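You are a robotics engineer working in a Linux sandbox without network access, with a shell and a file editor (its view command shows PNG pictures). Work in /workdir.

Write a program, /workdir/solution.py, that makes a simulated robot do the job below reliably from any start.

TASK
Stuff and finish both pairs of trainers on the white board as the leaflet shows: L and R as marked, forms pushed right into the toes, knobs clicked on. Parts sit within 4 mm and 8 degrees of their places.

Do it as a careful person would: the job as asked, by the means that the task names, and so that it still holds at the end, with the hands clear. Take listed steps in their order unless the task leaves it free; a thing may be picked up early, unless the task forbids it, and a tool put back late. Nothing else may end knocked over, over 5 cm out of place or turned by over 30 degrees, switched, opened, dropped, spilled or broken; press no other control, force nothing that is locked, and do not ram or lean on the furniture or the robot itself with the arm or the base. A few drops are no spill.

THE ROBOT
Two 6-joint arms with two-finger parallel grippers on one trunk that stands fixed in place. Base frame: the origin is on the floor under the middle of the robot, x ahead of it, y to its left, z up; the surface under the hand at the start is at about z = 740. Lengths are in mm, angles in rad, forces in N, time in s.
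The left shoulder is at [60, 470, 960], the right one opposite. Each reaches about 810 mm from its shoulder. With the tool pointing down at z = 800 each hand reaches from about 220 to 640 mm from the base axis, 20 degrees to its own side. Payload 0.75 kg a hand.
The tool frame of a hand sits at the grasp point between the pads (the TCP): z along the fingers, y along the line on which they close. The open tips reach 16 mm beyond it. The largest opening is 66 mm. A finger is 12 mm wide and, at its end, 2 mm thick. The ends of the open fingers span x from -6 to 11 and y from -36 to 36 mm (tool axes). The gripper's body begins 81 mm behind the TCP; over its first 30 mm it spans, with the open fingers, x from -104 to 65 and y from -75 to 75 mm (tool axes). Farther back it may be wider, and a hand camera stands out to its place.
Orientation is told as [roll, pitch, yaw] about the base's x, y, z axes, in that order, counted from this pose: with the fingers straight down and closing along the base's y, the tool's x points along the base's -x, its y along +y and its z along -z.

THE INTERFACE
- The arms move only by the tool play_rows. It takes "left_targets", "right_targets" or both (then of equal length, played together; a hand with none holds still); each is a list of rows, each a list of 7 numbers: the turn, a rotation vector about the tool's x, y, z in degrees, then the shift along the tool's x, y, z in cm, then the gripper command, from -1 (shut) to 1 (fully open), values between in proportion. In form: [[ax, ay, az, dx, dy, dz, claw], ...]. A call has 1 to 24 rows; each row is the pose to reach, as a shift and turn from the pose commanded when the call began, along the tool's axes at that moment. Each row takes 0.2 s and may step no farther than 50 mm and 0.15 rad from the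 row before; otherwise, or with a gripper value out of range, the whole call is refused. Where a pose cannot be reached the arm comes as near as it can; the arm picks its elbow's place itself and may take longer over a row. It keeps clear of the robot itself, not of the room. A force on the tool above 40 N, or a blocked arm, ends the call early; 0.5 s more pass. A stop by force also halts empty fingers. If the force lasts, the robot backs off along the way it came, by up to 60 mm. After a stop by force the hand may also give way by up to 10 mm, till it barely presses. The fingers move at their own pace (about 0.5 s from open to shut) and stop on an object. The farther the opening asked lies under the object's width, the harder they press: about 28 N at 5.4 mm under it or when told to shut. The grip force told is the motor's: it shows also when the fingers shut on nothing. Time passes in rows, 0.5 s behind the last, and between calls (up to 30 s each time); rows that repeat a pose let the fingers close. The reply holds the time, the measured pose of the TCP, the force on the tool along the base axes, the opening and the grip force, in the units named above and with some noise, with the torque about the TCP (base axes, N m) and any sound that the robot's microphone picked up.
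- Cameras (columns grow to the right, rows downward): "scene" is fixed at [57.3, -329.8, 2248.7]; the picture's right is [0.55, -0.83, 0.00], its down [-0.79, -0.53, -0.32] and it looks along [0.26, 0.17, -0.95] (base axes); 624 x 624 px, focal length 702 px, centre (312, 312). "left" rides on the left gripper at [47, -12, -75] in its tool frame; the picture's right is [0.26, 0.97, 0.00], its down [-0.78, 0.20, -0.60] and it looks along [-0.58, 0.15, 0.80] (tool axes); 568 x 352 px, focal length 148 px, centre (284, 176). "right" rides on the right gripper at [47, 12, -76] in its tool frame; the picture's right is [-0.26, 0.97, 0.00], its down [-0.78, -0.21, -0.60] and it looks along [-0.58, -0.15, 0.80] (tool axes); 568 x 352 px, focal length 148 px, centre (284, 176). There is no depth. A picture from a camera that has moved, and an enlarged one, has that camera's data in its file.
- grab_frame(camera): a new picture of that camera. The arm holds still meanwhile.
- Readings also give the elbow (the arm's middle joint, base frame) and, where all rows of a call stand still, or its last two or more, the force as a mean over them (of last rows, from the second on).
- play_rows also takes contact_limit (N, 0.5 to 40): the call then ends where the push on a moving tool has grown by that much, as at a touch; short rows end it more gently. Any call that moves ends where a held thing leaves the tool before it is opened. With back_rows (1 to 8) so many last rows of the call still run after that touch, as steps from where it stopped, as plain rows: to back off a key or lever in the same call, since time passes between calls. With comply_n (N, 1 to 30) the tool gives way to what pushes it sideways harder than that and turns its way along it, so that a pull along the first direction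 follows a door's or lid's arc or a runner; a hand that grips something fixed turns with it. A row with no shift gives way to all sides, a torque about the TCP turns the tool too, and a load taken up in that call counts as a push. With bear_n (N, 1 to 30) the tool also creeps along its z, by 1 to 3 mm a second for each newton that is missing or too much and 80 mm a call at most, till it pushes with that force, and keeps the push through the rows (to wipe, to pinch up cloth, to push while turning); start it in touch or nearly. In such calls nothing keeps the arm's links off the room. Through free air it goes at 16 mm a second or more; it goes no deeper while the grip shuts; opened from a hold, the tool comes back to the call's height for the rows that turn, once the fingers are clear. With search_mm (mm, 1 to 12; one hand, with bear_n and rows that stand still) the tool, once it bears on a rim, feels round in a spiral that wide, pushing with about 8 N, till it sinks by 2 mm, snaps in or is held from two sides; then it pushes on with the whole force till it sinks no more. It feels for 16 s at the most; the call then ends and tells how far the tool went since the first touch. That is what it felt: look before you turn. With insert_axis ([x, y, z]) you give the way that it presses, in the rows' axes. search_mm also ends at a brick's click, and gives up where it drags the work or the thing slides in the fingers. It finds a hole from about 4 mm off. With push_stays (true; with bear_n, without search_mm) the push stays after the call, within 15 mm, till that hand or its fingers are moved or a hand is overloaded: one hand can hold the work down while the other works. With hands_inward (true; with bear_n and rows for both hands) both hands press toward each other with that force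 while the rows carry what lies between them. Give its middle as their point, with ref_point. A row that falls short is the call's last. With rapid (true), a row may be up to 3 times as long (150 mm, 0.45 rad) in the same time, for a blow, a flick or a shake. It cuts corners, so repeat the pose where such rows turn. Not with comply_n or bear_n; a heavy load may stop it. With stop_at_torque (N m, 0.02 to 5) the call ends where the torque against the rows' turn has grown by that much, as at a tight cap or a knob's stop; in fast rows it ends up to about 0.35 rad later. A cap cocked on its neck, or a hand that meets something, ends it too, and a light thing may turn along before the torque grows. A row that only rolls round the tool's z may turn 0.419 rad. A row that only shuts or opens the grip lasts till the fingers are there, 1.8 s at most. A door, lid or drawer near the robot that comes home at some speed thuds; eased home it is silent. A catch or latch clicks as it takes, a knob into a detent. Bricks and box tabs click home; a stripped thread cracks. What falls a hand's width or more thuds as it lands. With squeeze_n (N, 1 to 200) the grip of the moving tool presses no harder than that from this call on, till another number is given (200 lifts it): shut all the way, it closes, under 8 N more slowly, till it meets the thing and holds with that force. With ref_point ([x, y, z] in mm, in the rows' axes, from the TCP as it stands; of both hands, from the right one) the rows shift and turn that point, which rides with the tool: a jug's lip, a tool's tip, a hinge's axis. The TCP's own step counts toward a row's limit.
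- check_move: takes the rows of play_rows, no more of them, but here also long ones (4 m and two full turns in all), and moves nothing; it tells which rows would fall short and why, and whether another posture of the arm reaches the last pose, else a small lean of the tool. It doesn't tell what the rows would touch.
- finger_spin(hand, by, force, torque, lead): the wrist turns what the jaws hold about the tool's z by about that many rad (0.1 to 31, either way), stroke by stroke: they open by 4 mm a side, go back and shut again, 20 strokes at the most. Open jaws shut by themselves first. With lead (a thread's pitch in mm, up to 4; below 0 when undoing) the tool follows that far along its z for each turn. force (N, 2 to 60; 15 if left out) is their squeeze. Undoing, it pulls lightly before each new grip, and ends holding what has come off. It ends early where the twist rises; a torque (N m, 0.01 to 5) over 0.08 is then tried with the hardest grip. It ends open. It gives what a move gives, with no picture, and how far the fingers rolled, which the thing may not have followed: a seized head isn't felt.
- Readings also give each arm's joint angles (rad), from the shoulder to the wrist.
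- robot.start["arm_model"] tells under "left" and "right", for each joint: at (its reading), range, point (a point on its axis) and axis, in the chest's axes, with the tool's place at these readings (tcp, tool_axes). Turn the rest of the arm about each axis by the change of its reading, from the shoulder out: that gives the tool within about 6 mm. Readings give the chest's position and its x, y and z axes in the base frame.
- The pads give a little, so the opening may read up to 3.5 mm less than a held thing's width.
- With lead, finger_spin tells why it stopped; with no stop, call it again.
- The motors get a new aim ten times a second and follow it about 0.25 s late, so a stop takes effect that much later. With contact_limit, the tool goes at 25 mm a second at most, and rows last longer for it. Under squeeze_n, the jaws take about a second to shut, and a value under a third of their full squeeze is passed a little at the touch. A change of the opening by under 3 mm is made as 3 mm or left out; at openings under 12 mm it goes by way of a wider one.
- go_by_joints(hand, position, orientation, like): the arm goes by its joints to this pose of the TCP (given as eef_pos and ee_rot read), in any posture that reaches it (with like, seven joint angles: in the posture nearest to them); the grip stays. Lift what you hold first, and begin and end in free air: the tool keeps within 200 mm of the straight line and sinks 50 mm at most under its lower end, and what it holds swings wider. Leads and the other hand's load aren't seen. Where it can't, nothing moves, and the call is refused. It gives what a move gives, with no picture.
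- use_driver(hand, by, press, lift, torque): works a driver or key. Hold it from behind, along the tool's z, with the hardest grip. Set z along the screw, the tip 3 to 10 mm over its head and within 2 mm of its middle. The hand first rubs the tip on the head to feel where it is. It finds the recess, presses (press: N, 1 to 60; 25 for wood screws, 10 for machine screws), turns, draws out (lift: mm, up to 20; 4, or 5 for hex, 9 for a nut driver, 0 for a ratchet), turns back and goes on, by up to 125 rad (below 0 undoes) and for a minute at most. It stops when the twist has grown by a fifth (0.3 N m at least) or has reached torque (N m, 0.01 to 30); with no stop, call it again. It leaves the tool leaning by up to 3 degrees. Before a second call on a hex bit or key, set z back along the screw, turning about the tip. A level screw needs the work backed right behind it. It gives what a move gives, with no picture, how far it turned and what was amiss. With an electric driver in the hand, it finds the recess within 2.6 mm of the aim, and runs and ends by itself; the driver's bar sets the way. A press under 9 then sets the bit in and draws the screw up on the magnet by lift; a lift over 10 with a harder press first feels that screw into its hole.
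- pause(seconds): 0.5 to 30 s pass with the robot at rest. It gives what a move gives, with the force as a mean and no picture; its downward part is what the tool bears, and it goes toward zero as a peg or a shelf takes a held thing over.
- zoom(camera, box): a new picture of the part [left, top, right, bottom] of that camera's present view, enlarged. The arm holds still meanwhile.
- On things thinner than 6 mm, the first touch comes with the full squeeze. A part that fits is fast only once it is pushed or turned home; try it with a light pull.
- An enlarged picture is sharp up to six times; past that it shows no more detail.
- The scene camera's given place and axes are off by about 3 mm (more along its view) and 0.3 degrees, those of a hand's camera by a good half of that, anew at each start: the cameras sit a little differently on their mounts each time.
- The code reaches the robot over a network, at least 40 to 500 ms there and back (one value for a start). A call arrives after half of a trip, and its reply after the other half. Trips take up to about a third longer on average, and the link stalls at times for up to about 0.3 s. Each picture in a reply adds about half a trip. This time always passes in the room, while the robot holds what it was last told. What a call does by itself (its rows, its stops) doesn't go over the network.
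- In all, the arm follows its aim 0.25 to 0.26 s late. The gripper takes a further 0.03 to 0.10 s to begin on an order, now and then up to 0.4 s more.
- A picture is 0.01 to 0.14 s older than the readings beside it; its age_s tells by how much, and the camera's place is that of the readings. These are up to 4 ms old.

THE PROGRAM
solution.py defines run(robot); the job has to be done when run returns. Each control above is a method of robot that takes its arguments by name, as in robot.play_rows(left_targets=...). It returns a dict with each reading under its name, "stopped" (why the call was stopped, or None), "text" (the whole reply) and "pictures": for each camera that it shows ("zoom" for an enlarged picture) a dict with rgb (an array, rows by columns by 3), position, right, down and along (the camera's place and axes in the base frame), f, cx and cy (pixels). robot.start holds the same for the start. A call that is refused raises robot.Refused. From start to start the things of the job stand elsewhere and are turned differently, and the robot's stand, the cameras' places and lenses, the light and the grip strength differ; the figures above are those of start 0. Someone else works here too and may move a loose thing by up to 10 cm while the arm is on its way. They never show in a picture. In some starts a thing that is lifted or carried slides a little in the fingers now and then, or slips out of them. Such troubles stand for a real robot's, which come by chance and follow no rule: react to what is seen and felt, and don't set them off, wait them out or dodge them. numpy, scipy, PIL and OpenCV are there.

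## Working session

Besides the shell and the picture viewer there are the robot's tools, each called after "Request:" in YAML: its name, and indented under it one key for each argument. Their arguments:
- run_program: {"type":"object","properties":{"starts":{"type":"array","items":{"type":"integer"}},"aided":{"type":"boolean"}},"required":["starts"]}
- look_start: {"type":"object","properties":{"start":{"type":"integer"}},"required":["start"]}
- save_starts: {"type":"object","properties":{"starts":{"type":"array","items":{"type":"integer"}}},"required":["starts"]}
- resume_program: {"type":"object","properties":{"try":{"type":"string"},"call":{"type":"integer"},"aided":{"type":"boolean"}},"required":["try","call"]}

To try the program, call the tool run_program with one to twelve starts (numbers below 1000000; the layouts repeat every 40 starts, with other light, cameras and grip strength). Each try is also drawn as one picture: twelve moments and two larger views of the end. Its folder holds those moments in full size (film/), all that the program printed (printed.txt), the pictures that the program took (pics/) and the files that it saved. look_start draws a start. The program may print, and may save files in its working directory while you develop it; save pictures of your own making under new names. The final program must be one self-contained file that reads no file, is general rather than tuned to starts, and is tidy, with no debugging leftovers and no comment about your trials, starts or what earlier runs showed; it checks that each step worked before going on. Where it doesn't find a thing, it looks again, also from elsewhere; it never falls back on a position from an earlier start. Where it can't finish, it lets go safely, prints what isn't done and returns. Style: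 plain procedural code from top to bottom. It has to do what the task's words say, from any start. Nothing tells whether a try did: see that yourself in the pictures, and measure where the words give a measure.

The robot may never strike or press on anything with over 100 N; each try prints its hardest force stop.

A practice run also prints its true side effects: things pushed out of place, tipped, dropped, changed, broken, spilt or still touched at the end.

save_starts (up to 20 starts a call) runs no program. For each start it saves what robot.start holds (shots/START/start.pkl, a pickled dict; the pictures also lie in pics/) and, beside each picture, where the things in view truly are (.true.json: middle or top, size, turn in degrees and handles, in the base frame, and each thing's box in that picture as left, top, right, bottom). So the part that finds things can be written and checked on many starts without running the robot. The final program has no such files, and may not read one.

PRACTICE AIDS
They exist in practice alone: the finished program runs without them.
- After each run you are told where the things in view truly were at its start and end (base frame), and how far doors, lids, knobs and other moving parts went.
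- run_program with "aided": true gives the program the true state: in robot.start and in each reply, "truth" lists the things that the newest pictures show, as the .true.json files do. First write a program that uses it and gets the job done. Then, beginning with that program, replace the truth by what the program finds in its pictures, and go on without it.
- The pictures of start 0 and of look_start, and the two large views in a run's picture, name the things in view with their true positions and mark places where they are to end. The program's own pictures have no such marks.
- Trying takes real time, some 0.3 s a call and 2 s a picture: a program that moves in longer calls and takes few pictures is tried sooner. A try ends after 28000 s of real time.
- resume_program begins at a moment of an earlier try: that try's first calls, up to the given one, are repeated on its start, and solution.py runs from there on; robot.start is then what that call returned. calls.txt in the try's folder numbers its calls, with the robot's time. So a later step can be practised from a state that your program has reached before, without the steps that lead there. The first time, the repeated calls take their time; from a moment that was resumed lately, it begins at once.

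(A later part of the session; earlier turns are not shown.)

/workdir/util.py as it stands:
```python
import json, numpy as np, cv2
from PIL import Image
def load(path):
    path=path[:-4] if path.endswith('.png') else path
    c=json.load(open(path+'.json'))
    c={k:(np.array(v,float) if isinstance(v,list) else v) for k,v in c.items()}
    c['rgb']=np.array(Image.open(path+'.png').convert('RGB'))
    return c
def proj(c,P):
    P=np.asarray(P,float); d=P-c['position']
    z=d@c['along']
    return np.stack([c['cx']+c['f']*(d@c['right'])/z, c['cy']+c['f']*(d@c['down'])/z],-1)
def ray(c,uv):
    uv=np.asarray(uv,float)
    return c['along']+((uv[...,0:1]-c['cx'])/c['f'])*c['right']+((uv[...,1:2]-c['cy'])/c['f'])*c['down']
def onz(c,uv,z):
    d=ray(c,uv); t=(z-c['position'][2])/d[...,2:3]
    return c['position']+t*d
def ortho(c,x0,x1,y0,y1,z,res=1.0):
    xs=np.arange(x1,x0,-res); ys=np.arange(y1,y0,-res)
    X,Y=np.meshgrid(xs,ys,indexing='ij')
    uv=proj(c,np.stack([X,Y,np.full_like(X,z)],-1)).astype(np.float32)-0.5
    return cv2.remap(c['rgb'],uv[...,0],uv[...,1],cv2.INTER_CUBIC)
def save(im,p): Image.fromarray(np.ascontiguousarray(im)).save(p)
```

View /workdir/w/leaf2.png

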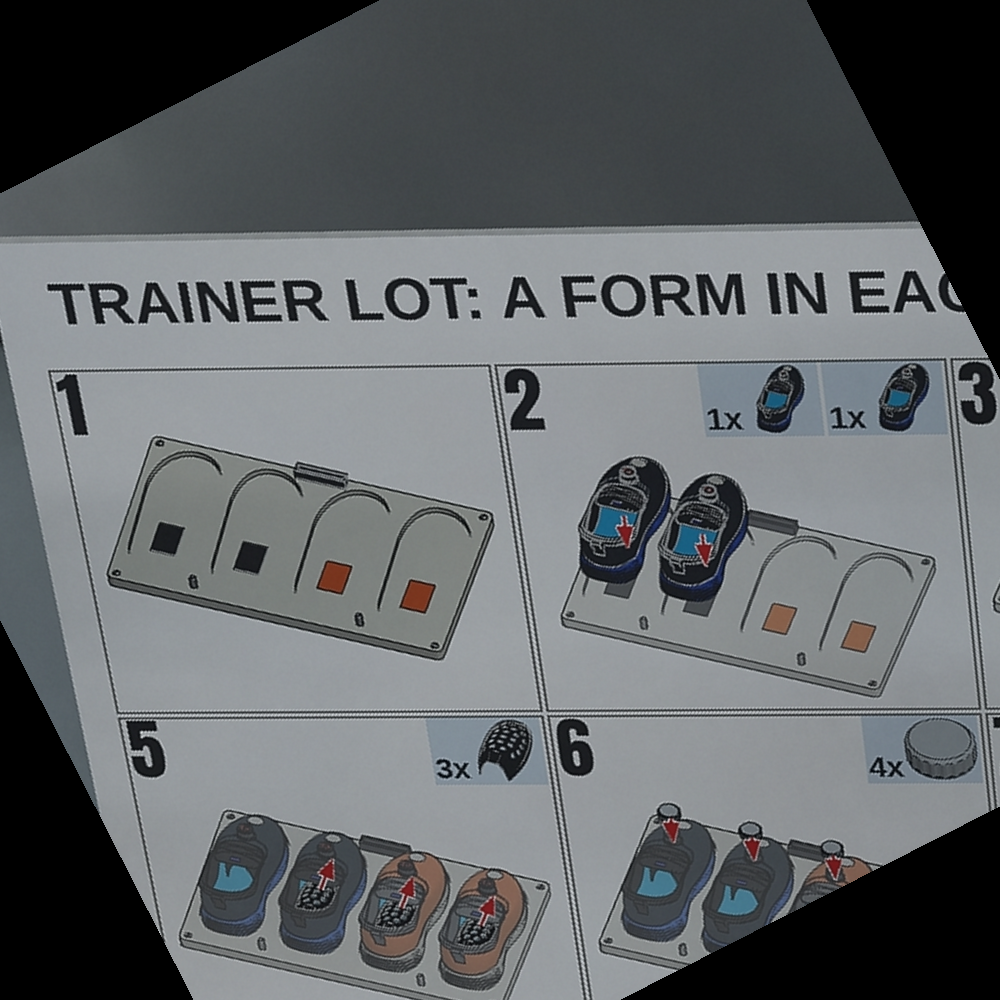

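View /workdir/w/leaf3.png

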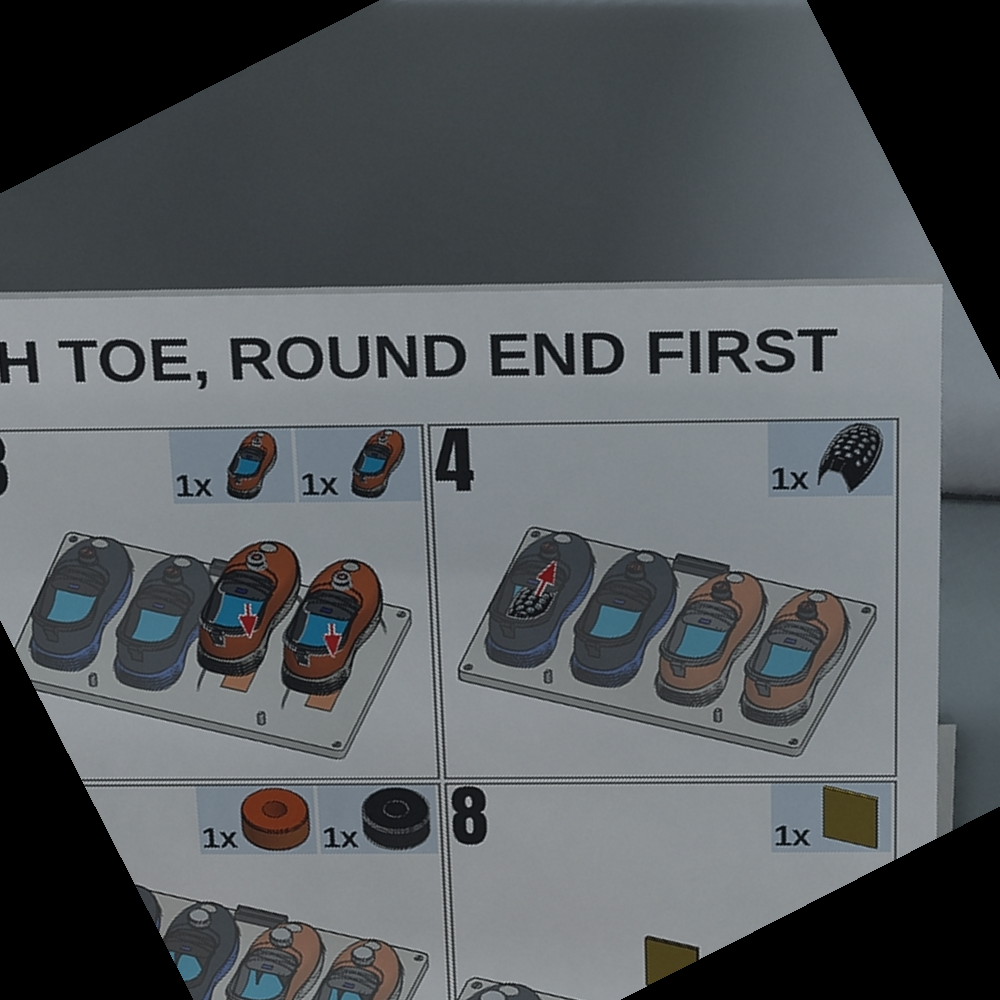

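View /workdir/w/leaf4.png

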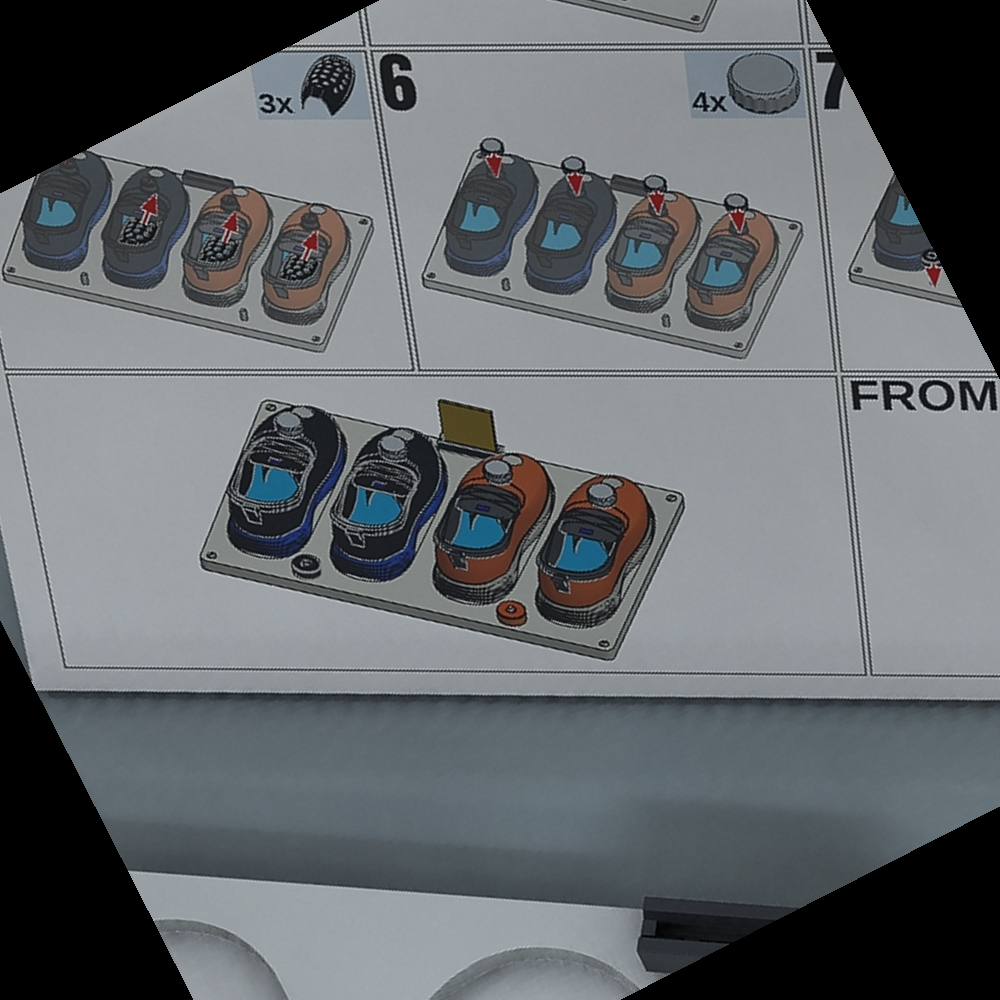

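View /workdir/w/leaf5.png

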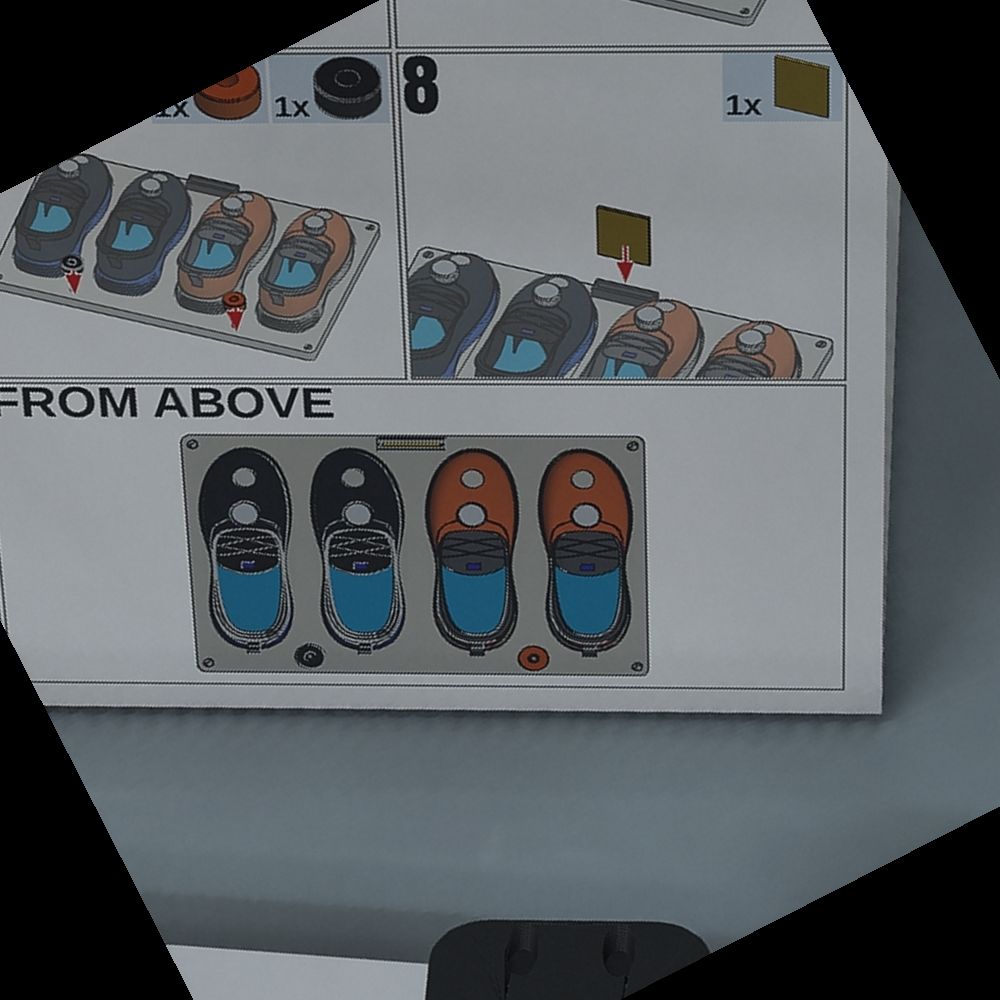

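```bash
cd /workdir; python3 - <<'EOF'
from util import *
import pickle
for k in range(2):
    ims=[]
    for s in range(10*k,10*k+10):
        c=load(f'shots/{s}/pics/000_scene')
        o=ortho(c,130,900,-750,750,745,2.5)
        o=cv2.putText(o.copy(),str(s),(5,20),0,0.7,(255,255,0),2)
        ims.append(o)
    save(np.vstack([np.hstack(ims[i:i+2]) for i in range(0,10,2)]),f'w/all{k}.png')
for s in range(20):
    c=load(f'shots/{s}/pics/000_scene')
    st=pickle.load(open(f'shots/{s}/start.pkl','rb'))
    print(s,c['position'],c['along'],c['f'],c['rgb'].shape,st['left_eef_pos'],st['right_eef_pos'],st['pictures']['left']['f'],st['pictures']['right']['f'], st['chest position'], st['arm_model']['left']['point'][1])
for s in range(20):
    t=json.load(open(f'shots/{s}/pics/000_scene.true.json'))['things']
    print(s,'; '.join(f"{x['name'].replace('small ','').replace('lacing ','').replace('shoe ','').replace('size ','')} {[int(v) for v in x['centre']]} {x.get('yaw')}" for x in t))
print(set((x['name'],tuple(x.get('size',[]))) for s in range(20) for x in json.load(open(f'shots/{s}/pics/000_scene.true.json'))['things']))
EOF
```

```text
0 [  57.3 -329.8 2248.7] [ 0.2624  0.1744 -0.9491] 701.8 (624, 624, 3) [347.4, 70.6, 1040.1] [343.7, -238.4, 1080.6] 147.9 147.9 [-0.1, 0.1, 959.9] [60.0, 470.0, 0.0]
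1 [-139.9  488.  1754.1] [ 0.3904 -0.4627 -0.7959] 602.0 (624, 624, 3) [353.5, -11.9, 959.3] [362.9, -373.4, 1080.7] 147.9 147.9 [-0.1, -0.1, 960.1] [60.0, 470.0, 0.0]
2 [ 146.   788.3 1669.8] [ 0.2421 -0.6009 -0.7618] 596.6 (624, 624, 3) [281.8, 68.3, 1067.5] [373.8, -187.1, 1001.7] 147.9 147.9 [-0.1, -0.1, 960.1] [60.0, 470.0, 0.0]
3 [ 227.3 -317.2 1945.9] [ 0.2685  0.2088 -0.9404] 516.9 (624, 624, 3) [337.0, 109.0, 993.5] [456.1, -282.0, 992.9] 147.9 147.9 [0.0, -0.1, 959.9] [60.0, 470.0, 0.0]
4 [ 260.4  859.9 1441.3] [ 0.1077 -0.7525 -0.6498] 649.9 (624, 624, 3) [280.9, 71.6, 1058.5] [376.3, -182.8, 1005.6] 147.9 147.9 [0.1, 0.1, 960.0] [60.0, 470.0, 0.0]
5 [ 130.  1256.8 1617.7] [ 0.2224 -0.7935 -0.5664] 857.2 (624, 624, 3) [361.8, 210.8, 1012.1] [274.5, -94.0, 1075.2] 147.9 147.9 [0.0, -0.1, 959.8] [60.0, 470.0, 0.0]
6 [ 289.3  -87.6 1968.6] [ 0.1868  0.0351 -0.9818] 518.8 (624, 624, 3) [344.2, 83.9, 1023.0] [342.3, -240.5, 1069.3] 147.9 147.9 [0.0, 0.0, 960.1] [60.0, 470.0, 0.0]
7 [ 199.4   -7.9 1991. ] [ 0.1907  0.0413 -0.9808] 513.8 (624, 624, 3) [332.9, 120.5, 993.7] [336.3, -111.1, 1043.0] 147.9 147.9 [0.1, 0.1, 960.2] [60.0, 470.0, 0.0]
8 [ -59.9 -410.3 2231. ] [ 0.3378  0.2333 -0.9119] 665.7 (624, 624, 3) [348.3, 59.0, 960.0] [353.1, -269.3, 996.0] 147.9 147.9 [0.1, 0.0, 960.1] [60.0, 470.0, 0.0]
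9 [ 188.7 -164.  1932.5] [ 0.1467  0.0119 -0.9891] 505.8 (624, 624, 3) [352.1, 35.5, 960.1] [413.1, -366.9, 1017.2] 147.9 147.9 [-0.0, 0.0, 959.9] [60.0, 470.0, 0.0]
10 [  -2.6   21.  1947.5] [ 0.3389  0.0433 -0.9398] 516.4 (624, 624, 3) [368.4, 198.7, 1001.4] [399.4, -122.2, 960.9] 147.9 147.9 [0.0, 0.1, 960.0] [60.0, 470.0, 0.0]
11 [ -32.2  -66.1 1876. ] [ 0.3443 -0.01   -0.9388] 551.5 (624, 624, 3) [285.8, 50.5, 1045.1] [398.6, -278.3, 1027.7] 147.9 147.9 [-0.2, 0.1, 959.9] [60.0, 470.0, 0.0]
12 [ 333.4  497.5 1929.5] [ 0.2317 -0.3331 -0.914 ] 604.5 (624, 624, 3) [271.1, 100.9, 1061.6] [375.4, -184.9, 1020.0] 147.9 147.9 [-0.2, 0.0, 960.1] [60.0, 470.0, 0.0]
13 [ -34.9  -33.5 2303.9] [ 0.3175  0.072  -0.9455] 674.4 (624, 624, 3) [343.9, 237.8, 1077.0] [342.7, -87.9, 1000.3] 147.9 147.9 [0.0, 0.1, 960.2] [60.0, 470.0, 0.0]
14 [ 223.5 -270.3 1923.1] [ 0.2351  0.1815 -0.9549] 571.9 (624, 624, 3) [346.9, 69.8, 1007.8] [357.7, -216.2, 1002.3] 147.9 147.9 [-0.0, -0.2, 960.0] [60.0, 470.0, 0.0]
15 [ 229.5  285.9 1910.6] [ 0.2443 -0.1582 -0.9567] 574.5 (624, 624, 3) [375.1, 185.5, 1020.8] [273.7, -94.1, 1063.3] 147.9 147.9 [0.1, 0.0, 959.8] [60.0, 470.0, 0.0]
16 [ 390.3 -321.6 1931.7] [ 0.1163  0.244  -0.9628] 570.1 (624, 624, 3) [333.8, 118.4, 1028.2] [369.6, -195.0, 987.8] 147.9 147.9 [-0.1, -0.1, 960.1] [60.0, 470.0, 0.0]
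17 [ 334.7  859.7 1513.3] [ 0.1008 -0.7105 -0.6964] 559.9 (624, 624, 3) [326.7, 137.9, 1051.7] [335.2, -115.4, 1053.9] 147.9 147.9 [-0.0, -0.0, 960.2] [60.0, 470.0, 0.0]
18 [ 217.  -247.5 1929.3] [ 0.2502  0.1553 -0.9557] 529.4 (624, 624, 3) [344.3, 83.7, 996.4] [330.3, -256.7, 1074.2] 147.9 147.9 [-0.1, 0.1, 960.0] [60.0, 470.0, 0.0]
19 [  39.5  918.  1488.4] [ 0.3524 -0.6927 -0.6292] 631.7 (624, 624, 3) [371.2, 192.5, 1017.9] [276.5, -87.6, 1080.8] 147.9 147.9 [0.2, 0.1, 959.9] [60.0, 470.0, 0.0]
0 black trainer [519, -297, 787] -91.0; form [325, 401, 756] 115.0; black trainer [537, 396, 787] -108.0; form [346, 266, 756] -178.0; orange trainer [518, 232, 787] -83.0; form [343, -305, 756] -3.0; orange trainer [615, -448, 787] 75.0; form [412, -503, 756] -51.0; black ring [330, -93, 747] 17.0; orange ring [291, -39, 747] -9.0; yellow lot card [306, -212, 782] -7.0; knob [340, 165, 746] -17.0; knob [315, 103, 746] -178.0; knob [274, 27, 746] -160.0; knob [344, -41, 746] 88.0; orange left trainer tongue [520, 233, 805] None
1 black trainer [491, -329, 787] -92.0; form [285, 421, 756] -172.0; black trainer [460, 386, 787] -85.0; form [289, 219, 756] 11.0; orange trainer [469, 241, 787] -85.0; form [315, -292, 756] 7.0; orange trainer [576, -501, 787] 61.0; form [293, -433, 756] 121.0; black ring [229, -149, 747] -90.0; orange ring [225, -286, 747] 106.0; yellow lot card [268, -203, 782] 0.0; knob [258, 135, 746] -90.0; knob [244, 63, 746] 14.0; knob [271, -43, 746] 27.0; knob [235, -103, 746] 8.0; card stand [268, -203, 749] 0.0
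2 black trainer [509, -208, 787] -92.0; form [492, 503, 756] 122.0; black trainer [622, 539, 787] -8.0; form [324, 370, 756] 177.0; orange trainer [488, 319, 787] -90.0; form [337, -174, 756] 6.0; orange trainer [562, -351, 787] -102.0; form [347, -405, 756] 152.0; black ring [359, -266, 747] -38.0; orange ring [313, -316, 747] 179.0; yellow lot card [323, -18, 782] 14.0; knob [334, 132, 746] -63.0; knob [318, 261, 746] -125.0; knob [282, 179, 746] -114.0; knob [276, 72, 746] -84.0; black left trainer tongue [511, -208, 805] None
3 black trainer [591, -303, 787] -63.0; form [494, 424, 756] 129.0; black trainer [725, 436, 787] 48.0; form [472, 287, 756] -153.0; orange trainer [657, 233, 787] 79.0; form [407, -296, 756] 19.0; orange trainer [675, -515, 787] 101.0; form [410, -450, 756] 4.0; black ring [423, -135, 747] -43.0; orange ring [386, -80, 747] -86.0; yellow lot card [413, -195, 782] -5.0; knob [422, 150, 746] -76.0; knob [440, 64, 746] -53.0; knob [379, 20, 746] 79.0; knob [431, -21, 746] -30.0; black left trainer tongue [592, -302, 805] None
4 black trainer [555, -238, 787] -92.0; form [279, 430, 756] 134.0; black trainer [517, 418, 787] -78.0; form [322, 282, 756] 176.0; orange trainer [518, 279, 787] -86.0; form [348, -262, 756] 30.0; orange trainer [535, -459, 787] -37.0; form [346, -470, 756] 162.0; black ring [324, -105, 747] 1.0; orange ring [315, -33, 747] 50.0; yellow lot card [312, -163, 782] -5.0; knob [339, 122, 746] -93.0; knob [312, 194, 746] 67.0; knob [335, 60, 746] 130.0; knob [283, 55, 746] -167.0; card stand [312, -163, 749] -5.0
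5 black trainer [595, -205, 787] -94.0; form [388, 520, 756] 73.0; black trainer [555, 537, 787] -160.0; form [351, 362, 756] -8.0; orange trainer [598, 357, 787] -88.0; form [390, -206, 756] 9.0; orange trainer [526, -325, 787] -88.0; form [401, -468, 756] 161.0; black ring [310, -232, 747] 147.0; orange ring [366, 19, 747] -58.0; yellow lot card [351, -101, 782] 5.0; knob [376, 238, 746] 94.0; knob [337, 184, 746] -103.0; knob [335, 135, 746] -5.0; knob [395, 102, 746] 97.0; card stand [351, -101, 749] 5.0
6 black trainer [584, -252, 787] -90.0; form [455, 475, 756] -19.0; black trainer [639, 444, 787] -107.0; form [420, 271, 756] 177.0; orange trainer [586, 282, 787] -93.0; form [409, -289, 756] 1.0; orange trainer [609, -479, 787] -120.0; form [422, -424, 756] -20.0; black ring [398, -86, 747] 142.0; orange ring [433, -30, 747] -113.0; yellow lot card [401, -145, 782] 0.0; knob [412, 177, 746] -155.0; knob [402, 128, 746] -93.0; knob [429, 73, 746] -141.0; knob [404, 23, 746] -97.0; card stand [401, -145, 749] 0.0
7 black trainer [478, -195, 787] -99.0; form [348, 574, 756] 51.0; black trainer [584, 555, 787] 65.0; form [321, 329, 756] -10.0; orange trainer [561, 364, 787] -117.0; form [294, -253, 756] 20.0; orange trainer [673, -348, 787] -79.0; form [366, -401, 756] 96.0; black ring [336, -19, 747] -1.0; orange ring [287, 23, 747] 170.0; yellow lot card [300, -92, 782] 7.0; knob [392, 290, 746] -94.0; knob [343, 160, 746] 144.0; knob [284, 146, 746] 138.0; knob [345, 107, 746] -162.0; black left trainer tongue [480, -195, 805] None
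8 black trainer [527, -297, 787] -93.0; form [325, 417, 756] -136.0; black trainer [523, 445, 787] -93.0; form [314, 283, 756] 167.0; orange trainer [498, 274, 787] -81.0; form [344, -252, 756] 8.0; orange trainer [565, -475, 787] 131.0; form [337, -443, 756] 0.0; black ring [271, 72, 747] 27.0; orange ring [262, -80, 747] -49.0; yellow lot card [300, -155, 782] 7.0; knob [290, 196, 746] -88.0; knob [290, 143, 746] -67.0; knob [332, 74, 746] -53.0; knob [332, -83, 746] -74.0; black left trainer tongue [529, -297, 805] None
9 black trainer [491, -357, 787] 80.0; form [369, 351, 756] 157.0; black trainer [560, 343, 787] 108.0; form [338, 193, 756] -168.0; orange trainer [534, 177, 787] -98.0; form [314, -373, 756] 5.0; orange trainer [489, -556, 787] 180.0; form [349, -532, 756] 82.0; black ring [339, -186, 747] -42.0; orange ring [283, -181, 747] -95.0; yellow lot card [298, -252, 782] 0.0; knob [322, 91, 746] 58.0; knob [286, 38, 746] 100.0; knob [344, 7, 746] -3.0; knob [336, -72, 746] -59.0; black left trainer tongue [489, -357, 805] None
10 black trainer [513, -194, 787] -89.0; form [369, 603, 756] -40.0; black trainer [583, 594, 787] 62.0; form [329, 383, 756] 173.0; orange trainer [520, 395, 787] -103.0; form [325, -134, 756] 22.0; orange trainer [533, -375, 787] 175.0; form [330, -287, 756] -27.0; black ring [335, 59, 747] 122.0; orange ring [263, 281, 747] 103.0; yellow lot card [320, -37, 782] -6.0; knob [329, 297, 746] -91.0; knob [338, 237, 746] -109.0; knob [320, 180, 746] 158.0; knob [307, 111, 746] -101.0; black left trainer tongue [515, -193, 805] None
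11 black trainer [492, -325, 787] 89.0; form [319, 404, 756] 15.0; black trainer [609, 369, 787] 76.0; form [281, 261, 756] -167.0; orange trainer [451, 217, 787] 94.0; form [285, -380, 756] 68.0; orange trainer [477, -515, 787] 41.0; form [291, -547, 756] 19.0; black ring [213, 32, 747] 74.0; orange ring [283, -45, 747] -138.0; yellow lot card [261, -254, 782] -4.0; knob [281, 149, 746] 36.0; knob [264, 78, 746] -76.0; knob [291, 12, 746] 172.0; knob [237, -128, 746] 165.0; black left trainer tongue [490, -326, 805] None
12 black trainer [624, -252, 787] 73.0; form [473, 474, 756] -6.0; black trainer [673, 539, 787] 171.0; form [485, 340, 756] 164.0; orange trainer [691, 354, 787] -91.0; form [411, -201, 756] -8.0; orange trainer [672, -402, 787] 85.0; form [426, -368, 756] -20.0; black ring [396, -8, 747] 170.0; orange ring [408, 47, 747] 18.0; yellow lot card [414, -74, 782] 24.0; knob [413, 285, 746] -83.0; knob [396, 181, 746] 112.0; knob [383, 101, 746] -58.0; knob [440, 105, 746] 22.0; card stand [414, -74, 749] 24.0
13 black trainer [564, -136, 787] -94.0; form [372, 548, 756] -29.0; black trainer [601, 597, 787] -126.0; form [365, 394, 756] -85.0; orange trainer [577, 393, 787] -105.0; form [386, -168, 756] -3.0; orange trainer [618, -348, 787] 162.0; form [461, -306, 756] 52.0; black ring [327, 24, 747] -58.0; orange ring [344, 90, 747] 43.0; yellow lot card [366, -57, 782] 1.0; knob [380, 315, 746] 23.0; knob [364, 234, 746] 50.0; knob [392, 150, 746] 110.0; knob [375, 36, 746] -179.0; card stand [366, -57, 749] 1.0
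14 black trainer [598, -252, 787] -81.0; form [382, 423, 756] 54.0; black trainer [576, 479, 787] 34.0; form [448, 284, 756] 161.0; orange trainer [663, 273, 787] 98.0; form [435, -261, 756] -2.0; orange trainer [618, -413, 787] -68.0; form [402, -432, 756] -4.0; black ring [432, -73, 747] 63.0; orange ring [367, -90, 747] 46.0; yellow lot card [418, -153, 782] 0.0; knob [404, 187, 746] -23.0; knob [445, 117, 746] -78.0; knob [412, 67, 746] -154.0; knob [404, -16, 746] -70.0; card stand [418, -153, 749] 0.0
15 black trainer [576, -196, 787] -72.0; form [387, 459, 756] -146.0; black trainer [609, 571, 787] 81.0; form [365, 327, 756] 0.0; orange trainer [575, 387, 787] 137.0; form [385, -225, 756] 25.0; orange trainer [706, -337, 787] -90.0; form [404, -417, 756] 171.0; black ring [358, -51, 747] 45.0; orange ring [395, 8, 747] -6.0; yellow lot card [375, -108, 782] -5.0; knob [391, 195, 746] -171.0; knob [371, 74, 746] 27.0; knob [321, 138, 746] -65.0; knob [337, 8, 746] 157.0; card stand [375, -108, 749] -5.0
16 black trainer [690, -251, 787] -99.0; form [434, 490, 756] -134.0; black trainer [629, 483, 787] -141.0; form [414, 316, 756] 162.0; orange trainer [587, 310, 787] -88.0; form [435, -254, 756] -5.0; orange trainer [708, -416, 787] -71.0; form [458, -485, 756] 168.0; black ring [433, 20, 747] 137.0; orange ring [439, -51, 747] 152.0; yellow lot card [407, -115, 782] -17.0; knob [390, 210, 746] 117.0; knob [444, 164, 746] 15.0; knob [432, 97, 746] -61.0; knob [381, 24, 746] -91.0; card stand [407, -115, 749] -17.0
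17 black trainer [558, -209, 787] -89.0; form [406, 506, 756] -127.0; black trainer [635, 484, 787] -102.0; form [359, 357, 756] 168.0; orange trainer [559, 309, 787] -93.0; form [385, -205, 756] -176.0; orange trainer [539, -414, 787] 23.0; form [378, -348, 756] 161.0; black ring [328, -12, 747] -171.0; orange ring [386, -20, 747] -111.0; yellow lot card [351, -81, 782] -7.0; knob [342, 242, 746] -97.0; knob [365, 174, 746] -9.0; knob [364, 33, 746] -96.0; knob [389, 85, 746] 164.0; card stand [351, -81, 749] -7.0
18 black trainer [605, -330, 787] -85.0; form [409, 402, 756] -6.0; black trainer [617, 422, 787] 173.0; form [423, 249, 756] 176.0; orange trainer [587, 236, 787] -97.0; form [409, -315, 756] 0.0; orange trainer [602, -488, 787] 73.0; form [406, -453, 756] 49.0; black ring [378, -123, 747] -177.0; orange ring [434, -84, 747] -72.0; yellow lot card [426, -186, 782] -3.0; knob [424, 149, 746] -121.0; knob [442, 39, 746] -110.0; knob [382, 77, 746] 136.0; knob [388, 16, 746] -34.0; orange left trainer tongue [589, 236, 805] None
19 black trainer [537, -195, 787] -96.0; form [336, 536, 756] 166.0; black trainer [539, 534, 787] 77.0; form [316, 397, 756] -178.0; orange trainer [505, 377, 787] -90.0; form [347, -194, 756] -53.0; orange trainer [586, -404, 787] 103.0; form [371, -330, 756] 101.0; black ring [310, 12, 747] -82.0; orange ring [344, 63, 747] -100.0; yellow lot card [318, -53, 782] 0.0; knob [335, 302, 746] -80.0; knob [295, 228, 746] 1.0; knob [325, 179, 746] -153.0; knob [331, 117, 746] -123.0; orange left trainer tongue [507, 377, 805] None
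{('small orange left trainer tongue', ()), ('black size ring', (27.0, 26.0, 14.0)), ('small shoe form', (57.0, 102.0, 32.0)), ('orange size ring', (27.0, 26.0, 14.0)), ('card stand', (64.0, 36.0, 19.0)), ('small black trainer', (81.0, 222.0, 94.0)), ('lacing knob', (27.0, 27.0, 12.0)), ('small orange trainer', (81.0, 222.0, 94.0)), ('small black left trainer tongue', ()), ('yellow lot card', (50.0, 3.0, 75.0))}
```

View /workdir/w/all0.png

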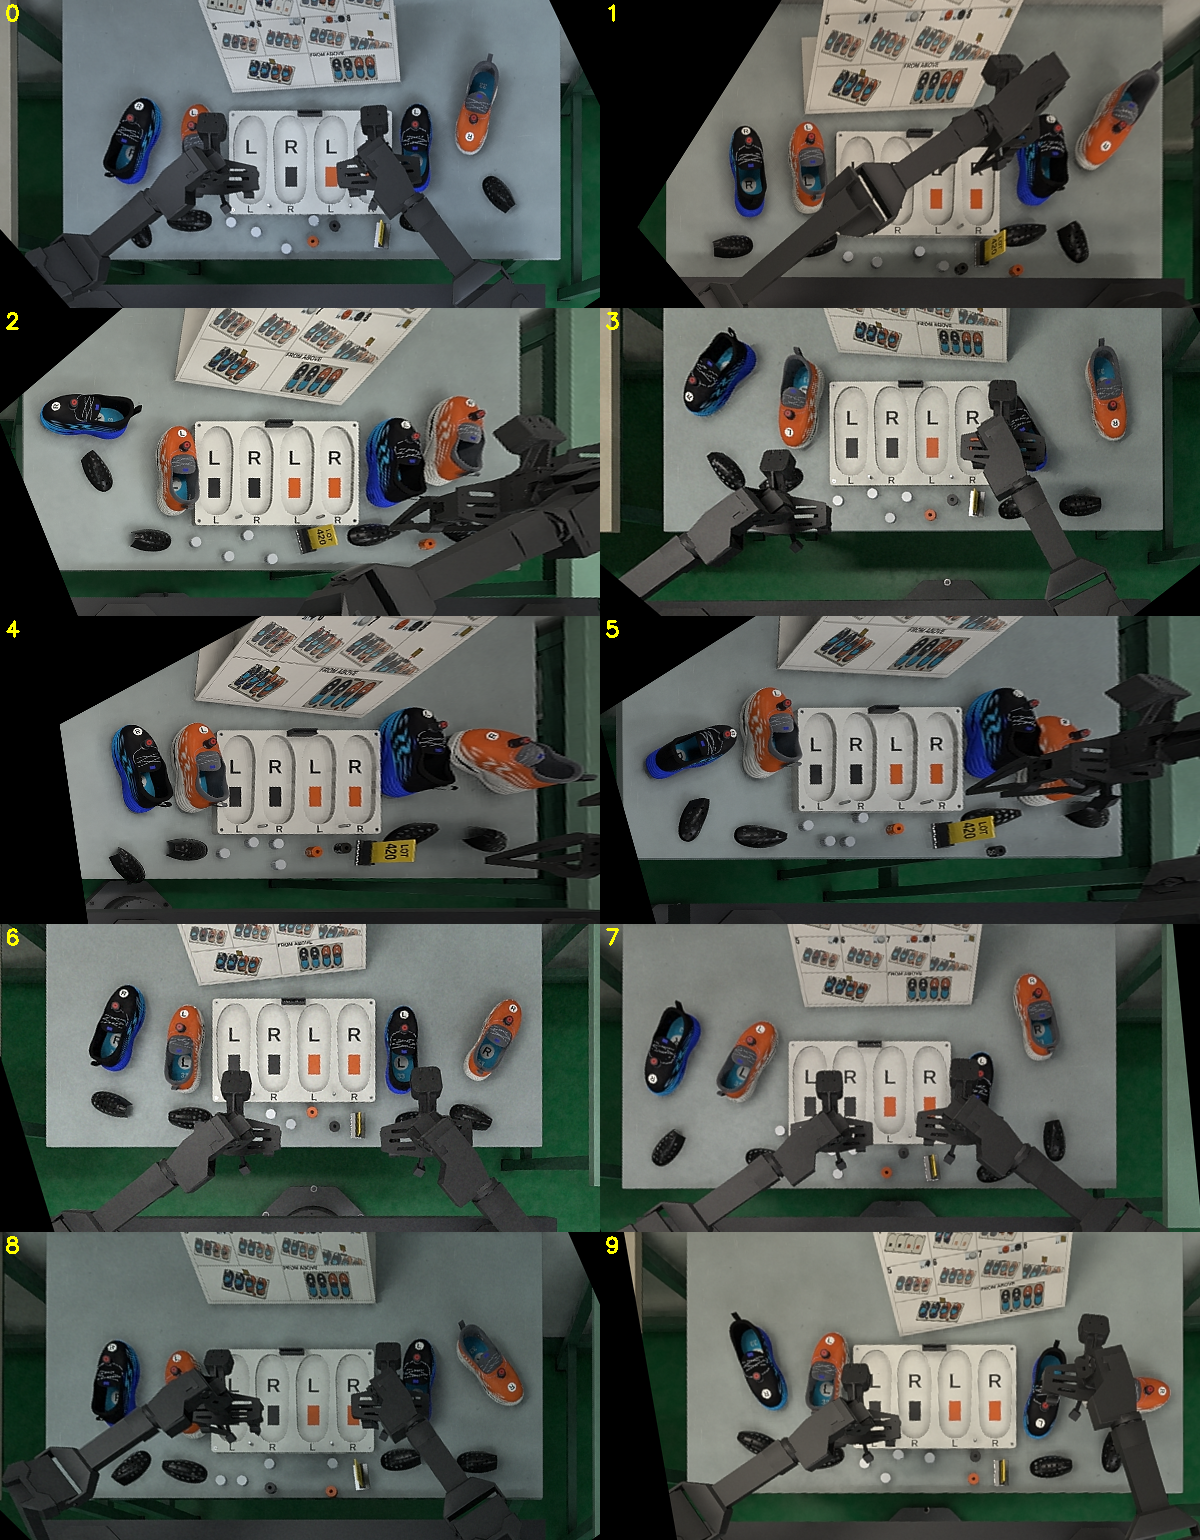

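View /workdir/w/all1.png

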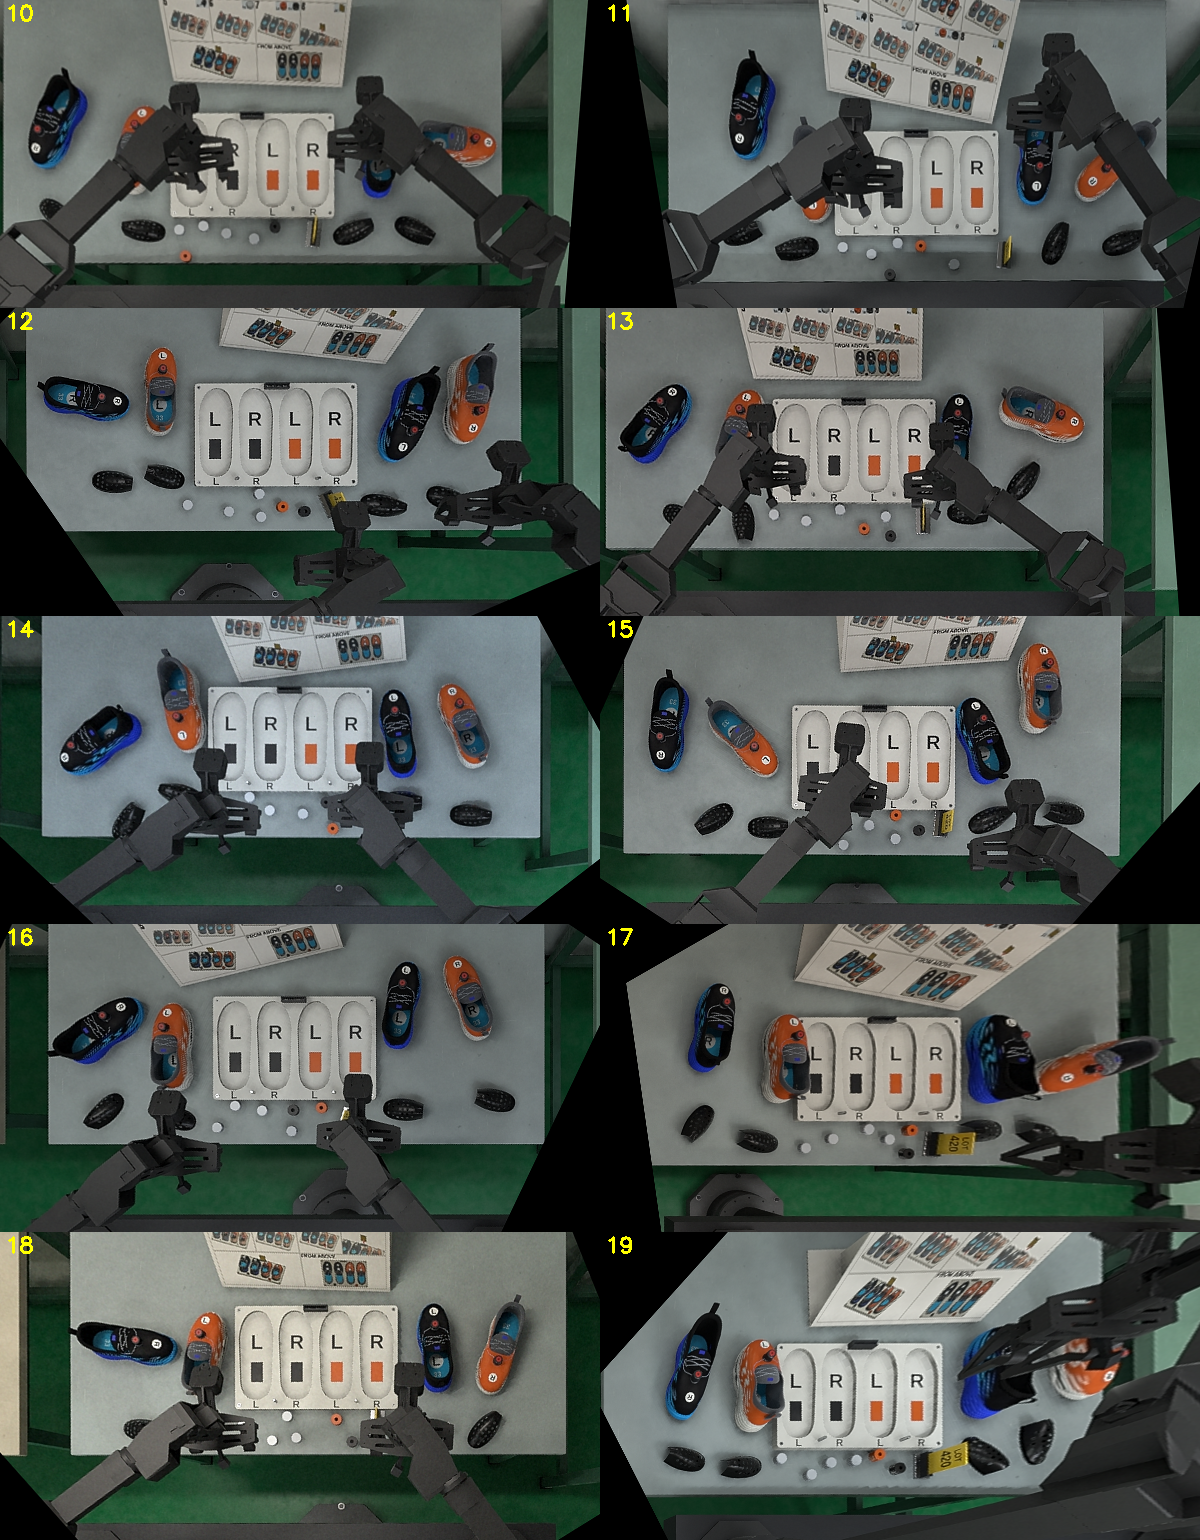

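```bash
cd /workdir
cat > solution.py <<'EOF'
import numpy as np
def proj(c,P):
    P=np.asarray(P,float); d=P-c['position']
    z=d@c['along']
    return np.stack([c['cx']+c['f']*(d@c['right'])/z, c['cy']+c['f']*(d@c['down'])/z],-1)
def run(robot):
    c=robot.start['pictures']['scene']
    T=robot.start['truth']
    r=robot.go_by_joints(hand='left',position=[120,750,1000],orientation=[0,0,0]); print(r['text'])
    r=robot.go_by_joints(hand='right',position=[120,-750,1000],orientation=[0,0,0]); print(r['text'])
    robot.grab_frame(camera='scene')
    for t in T:
        if 'trainer' in t['name'] and 'tongue' not in t['name'] or 'form' in t['name'] or 'card' in t['name'] and 'stand' not in t['name'] or 'orange size' in t['name']:
            u,v=proj(c,t['centre'])
            h=60 if 'trainer' in t['name'] else 52
            u=np.clip(u,h,624-h);v=np.clip(v,h,624-h)
            robot.zoom(camera='scene',box=[int(u-h),int(v-h),int(u+h),int(v+h)])
            print(t)
EOF
```

```text
(no output)
```

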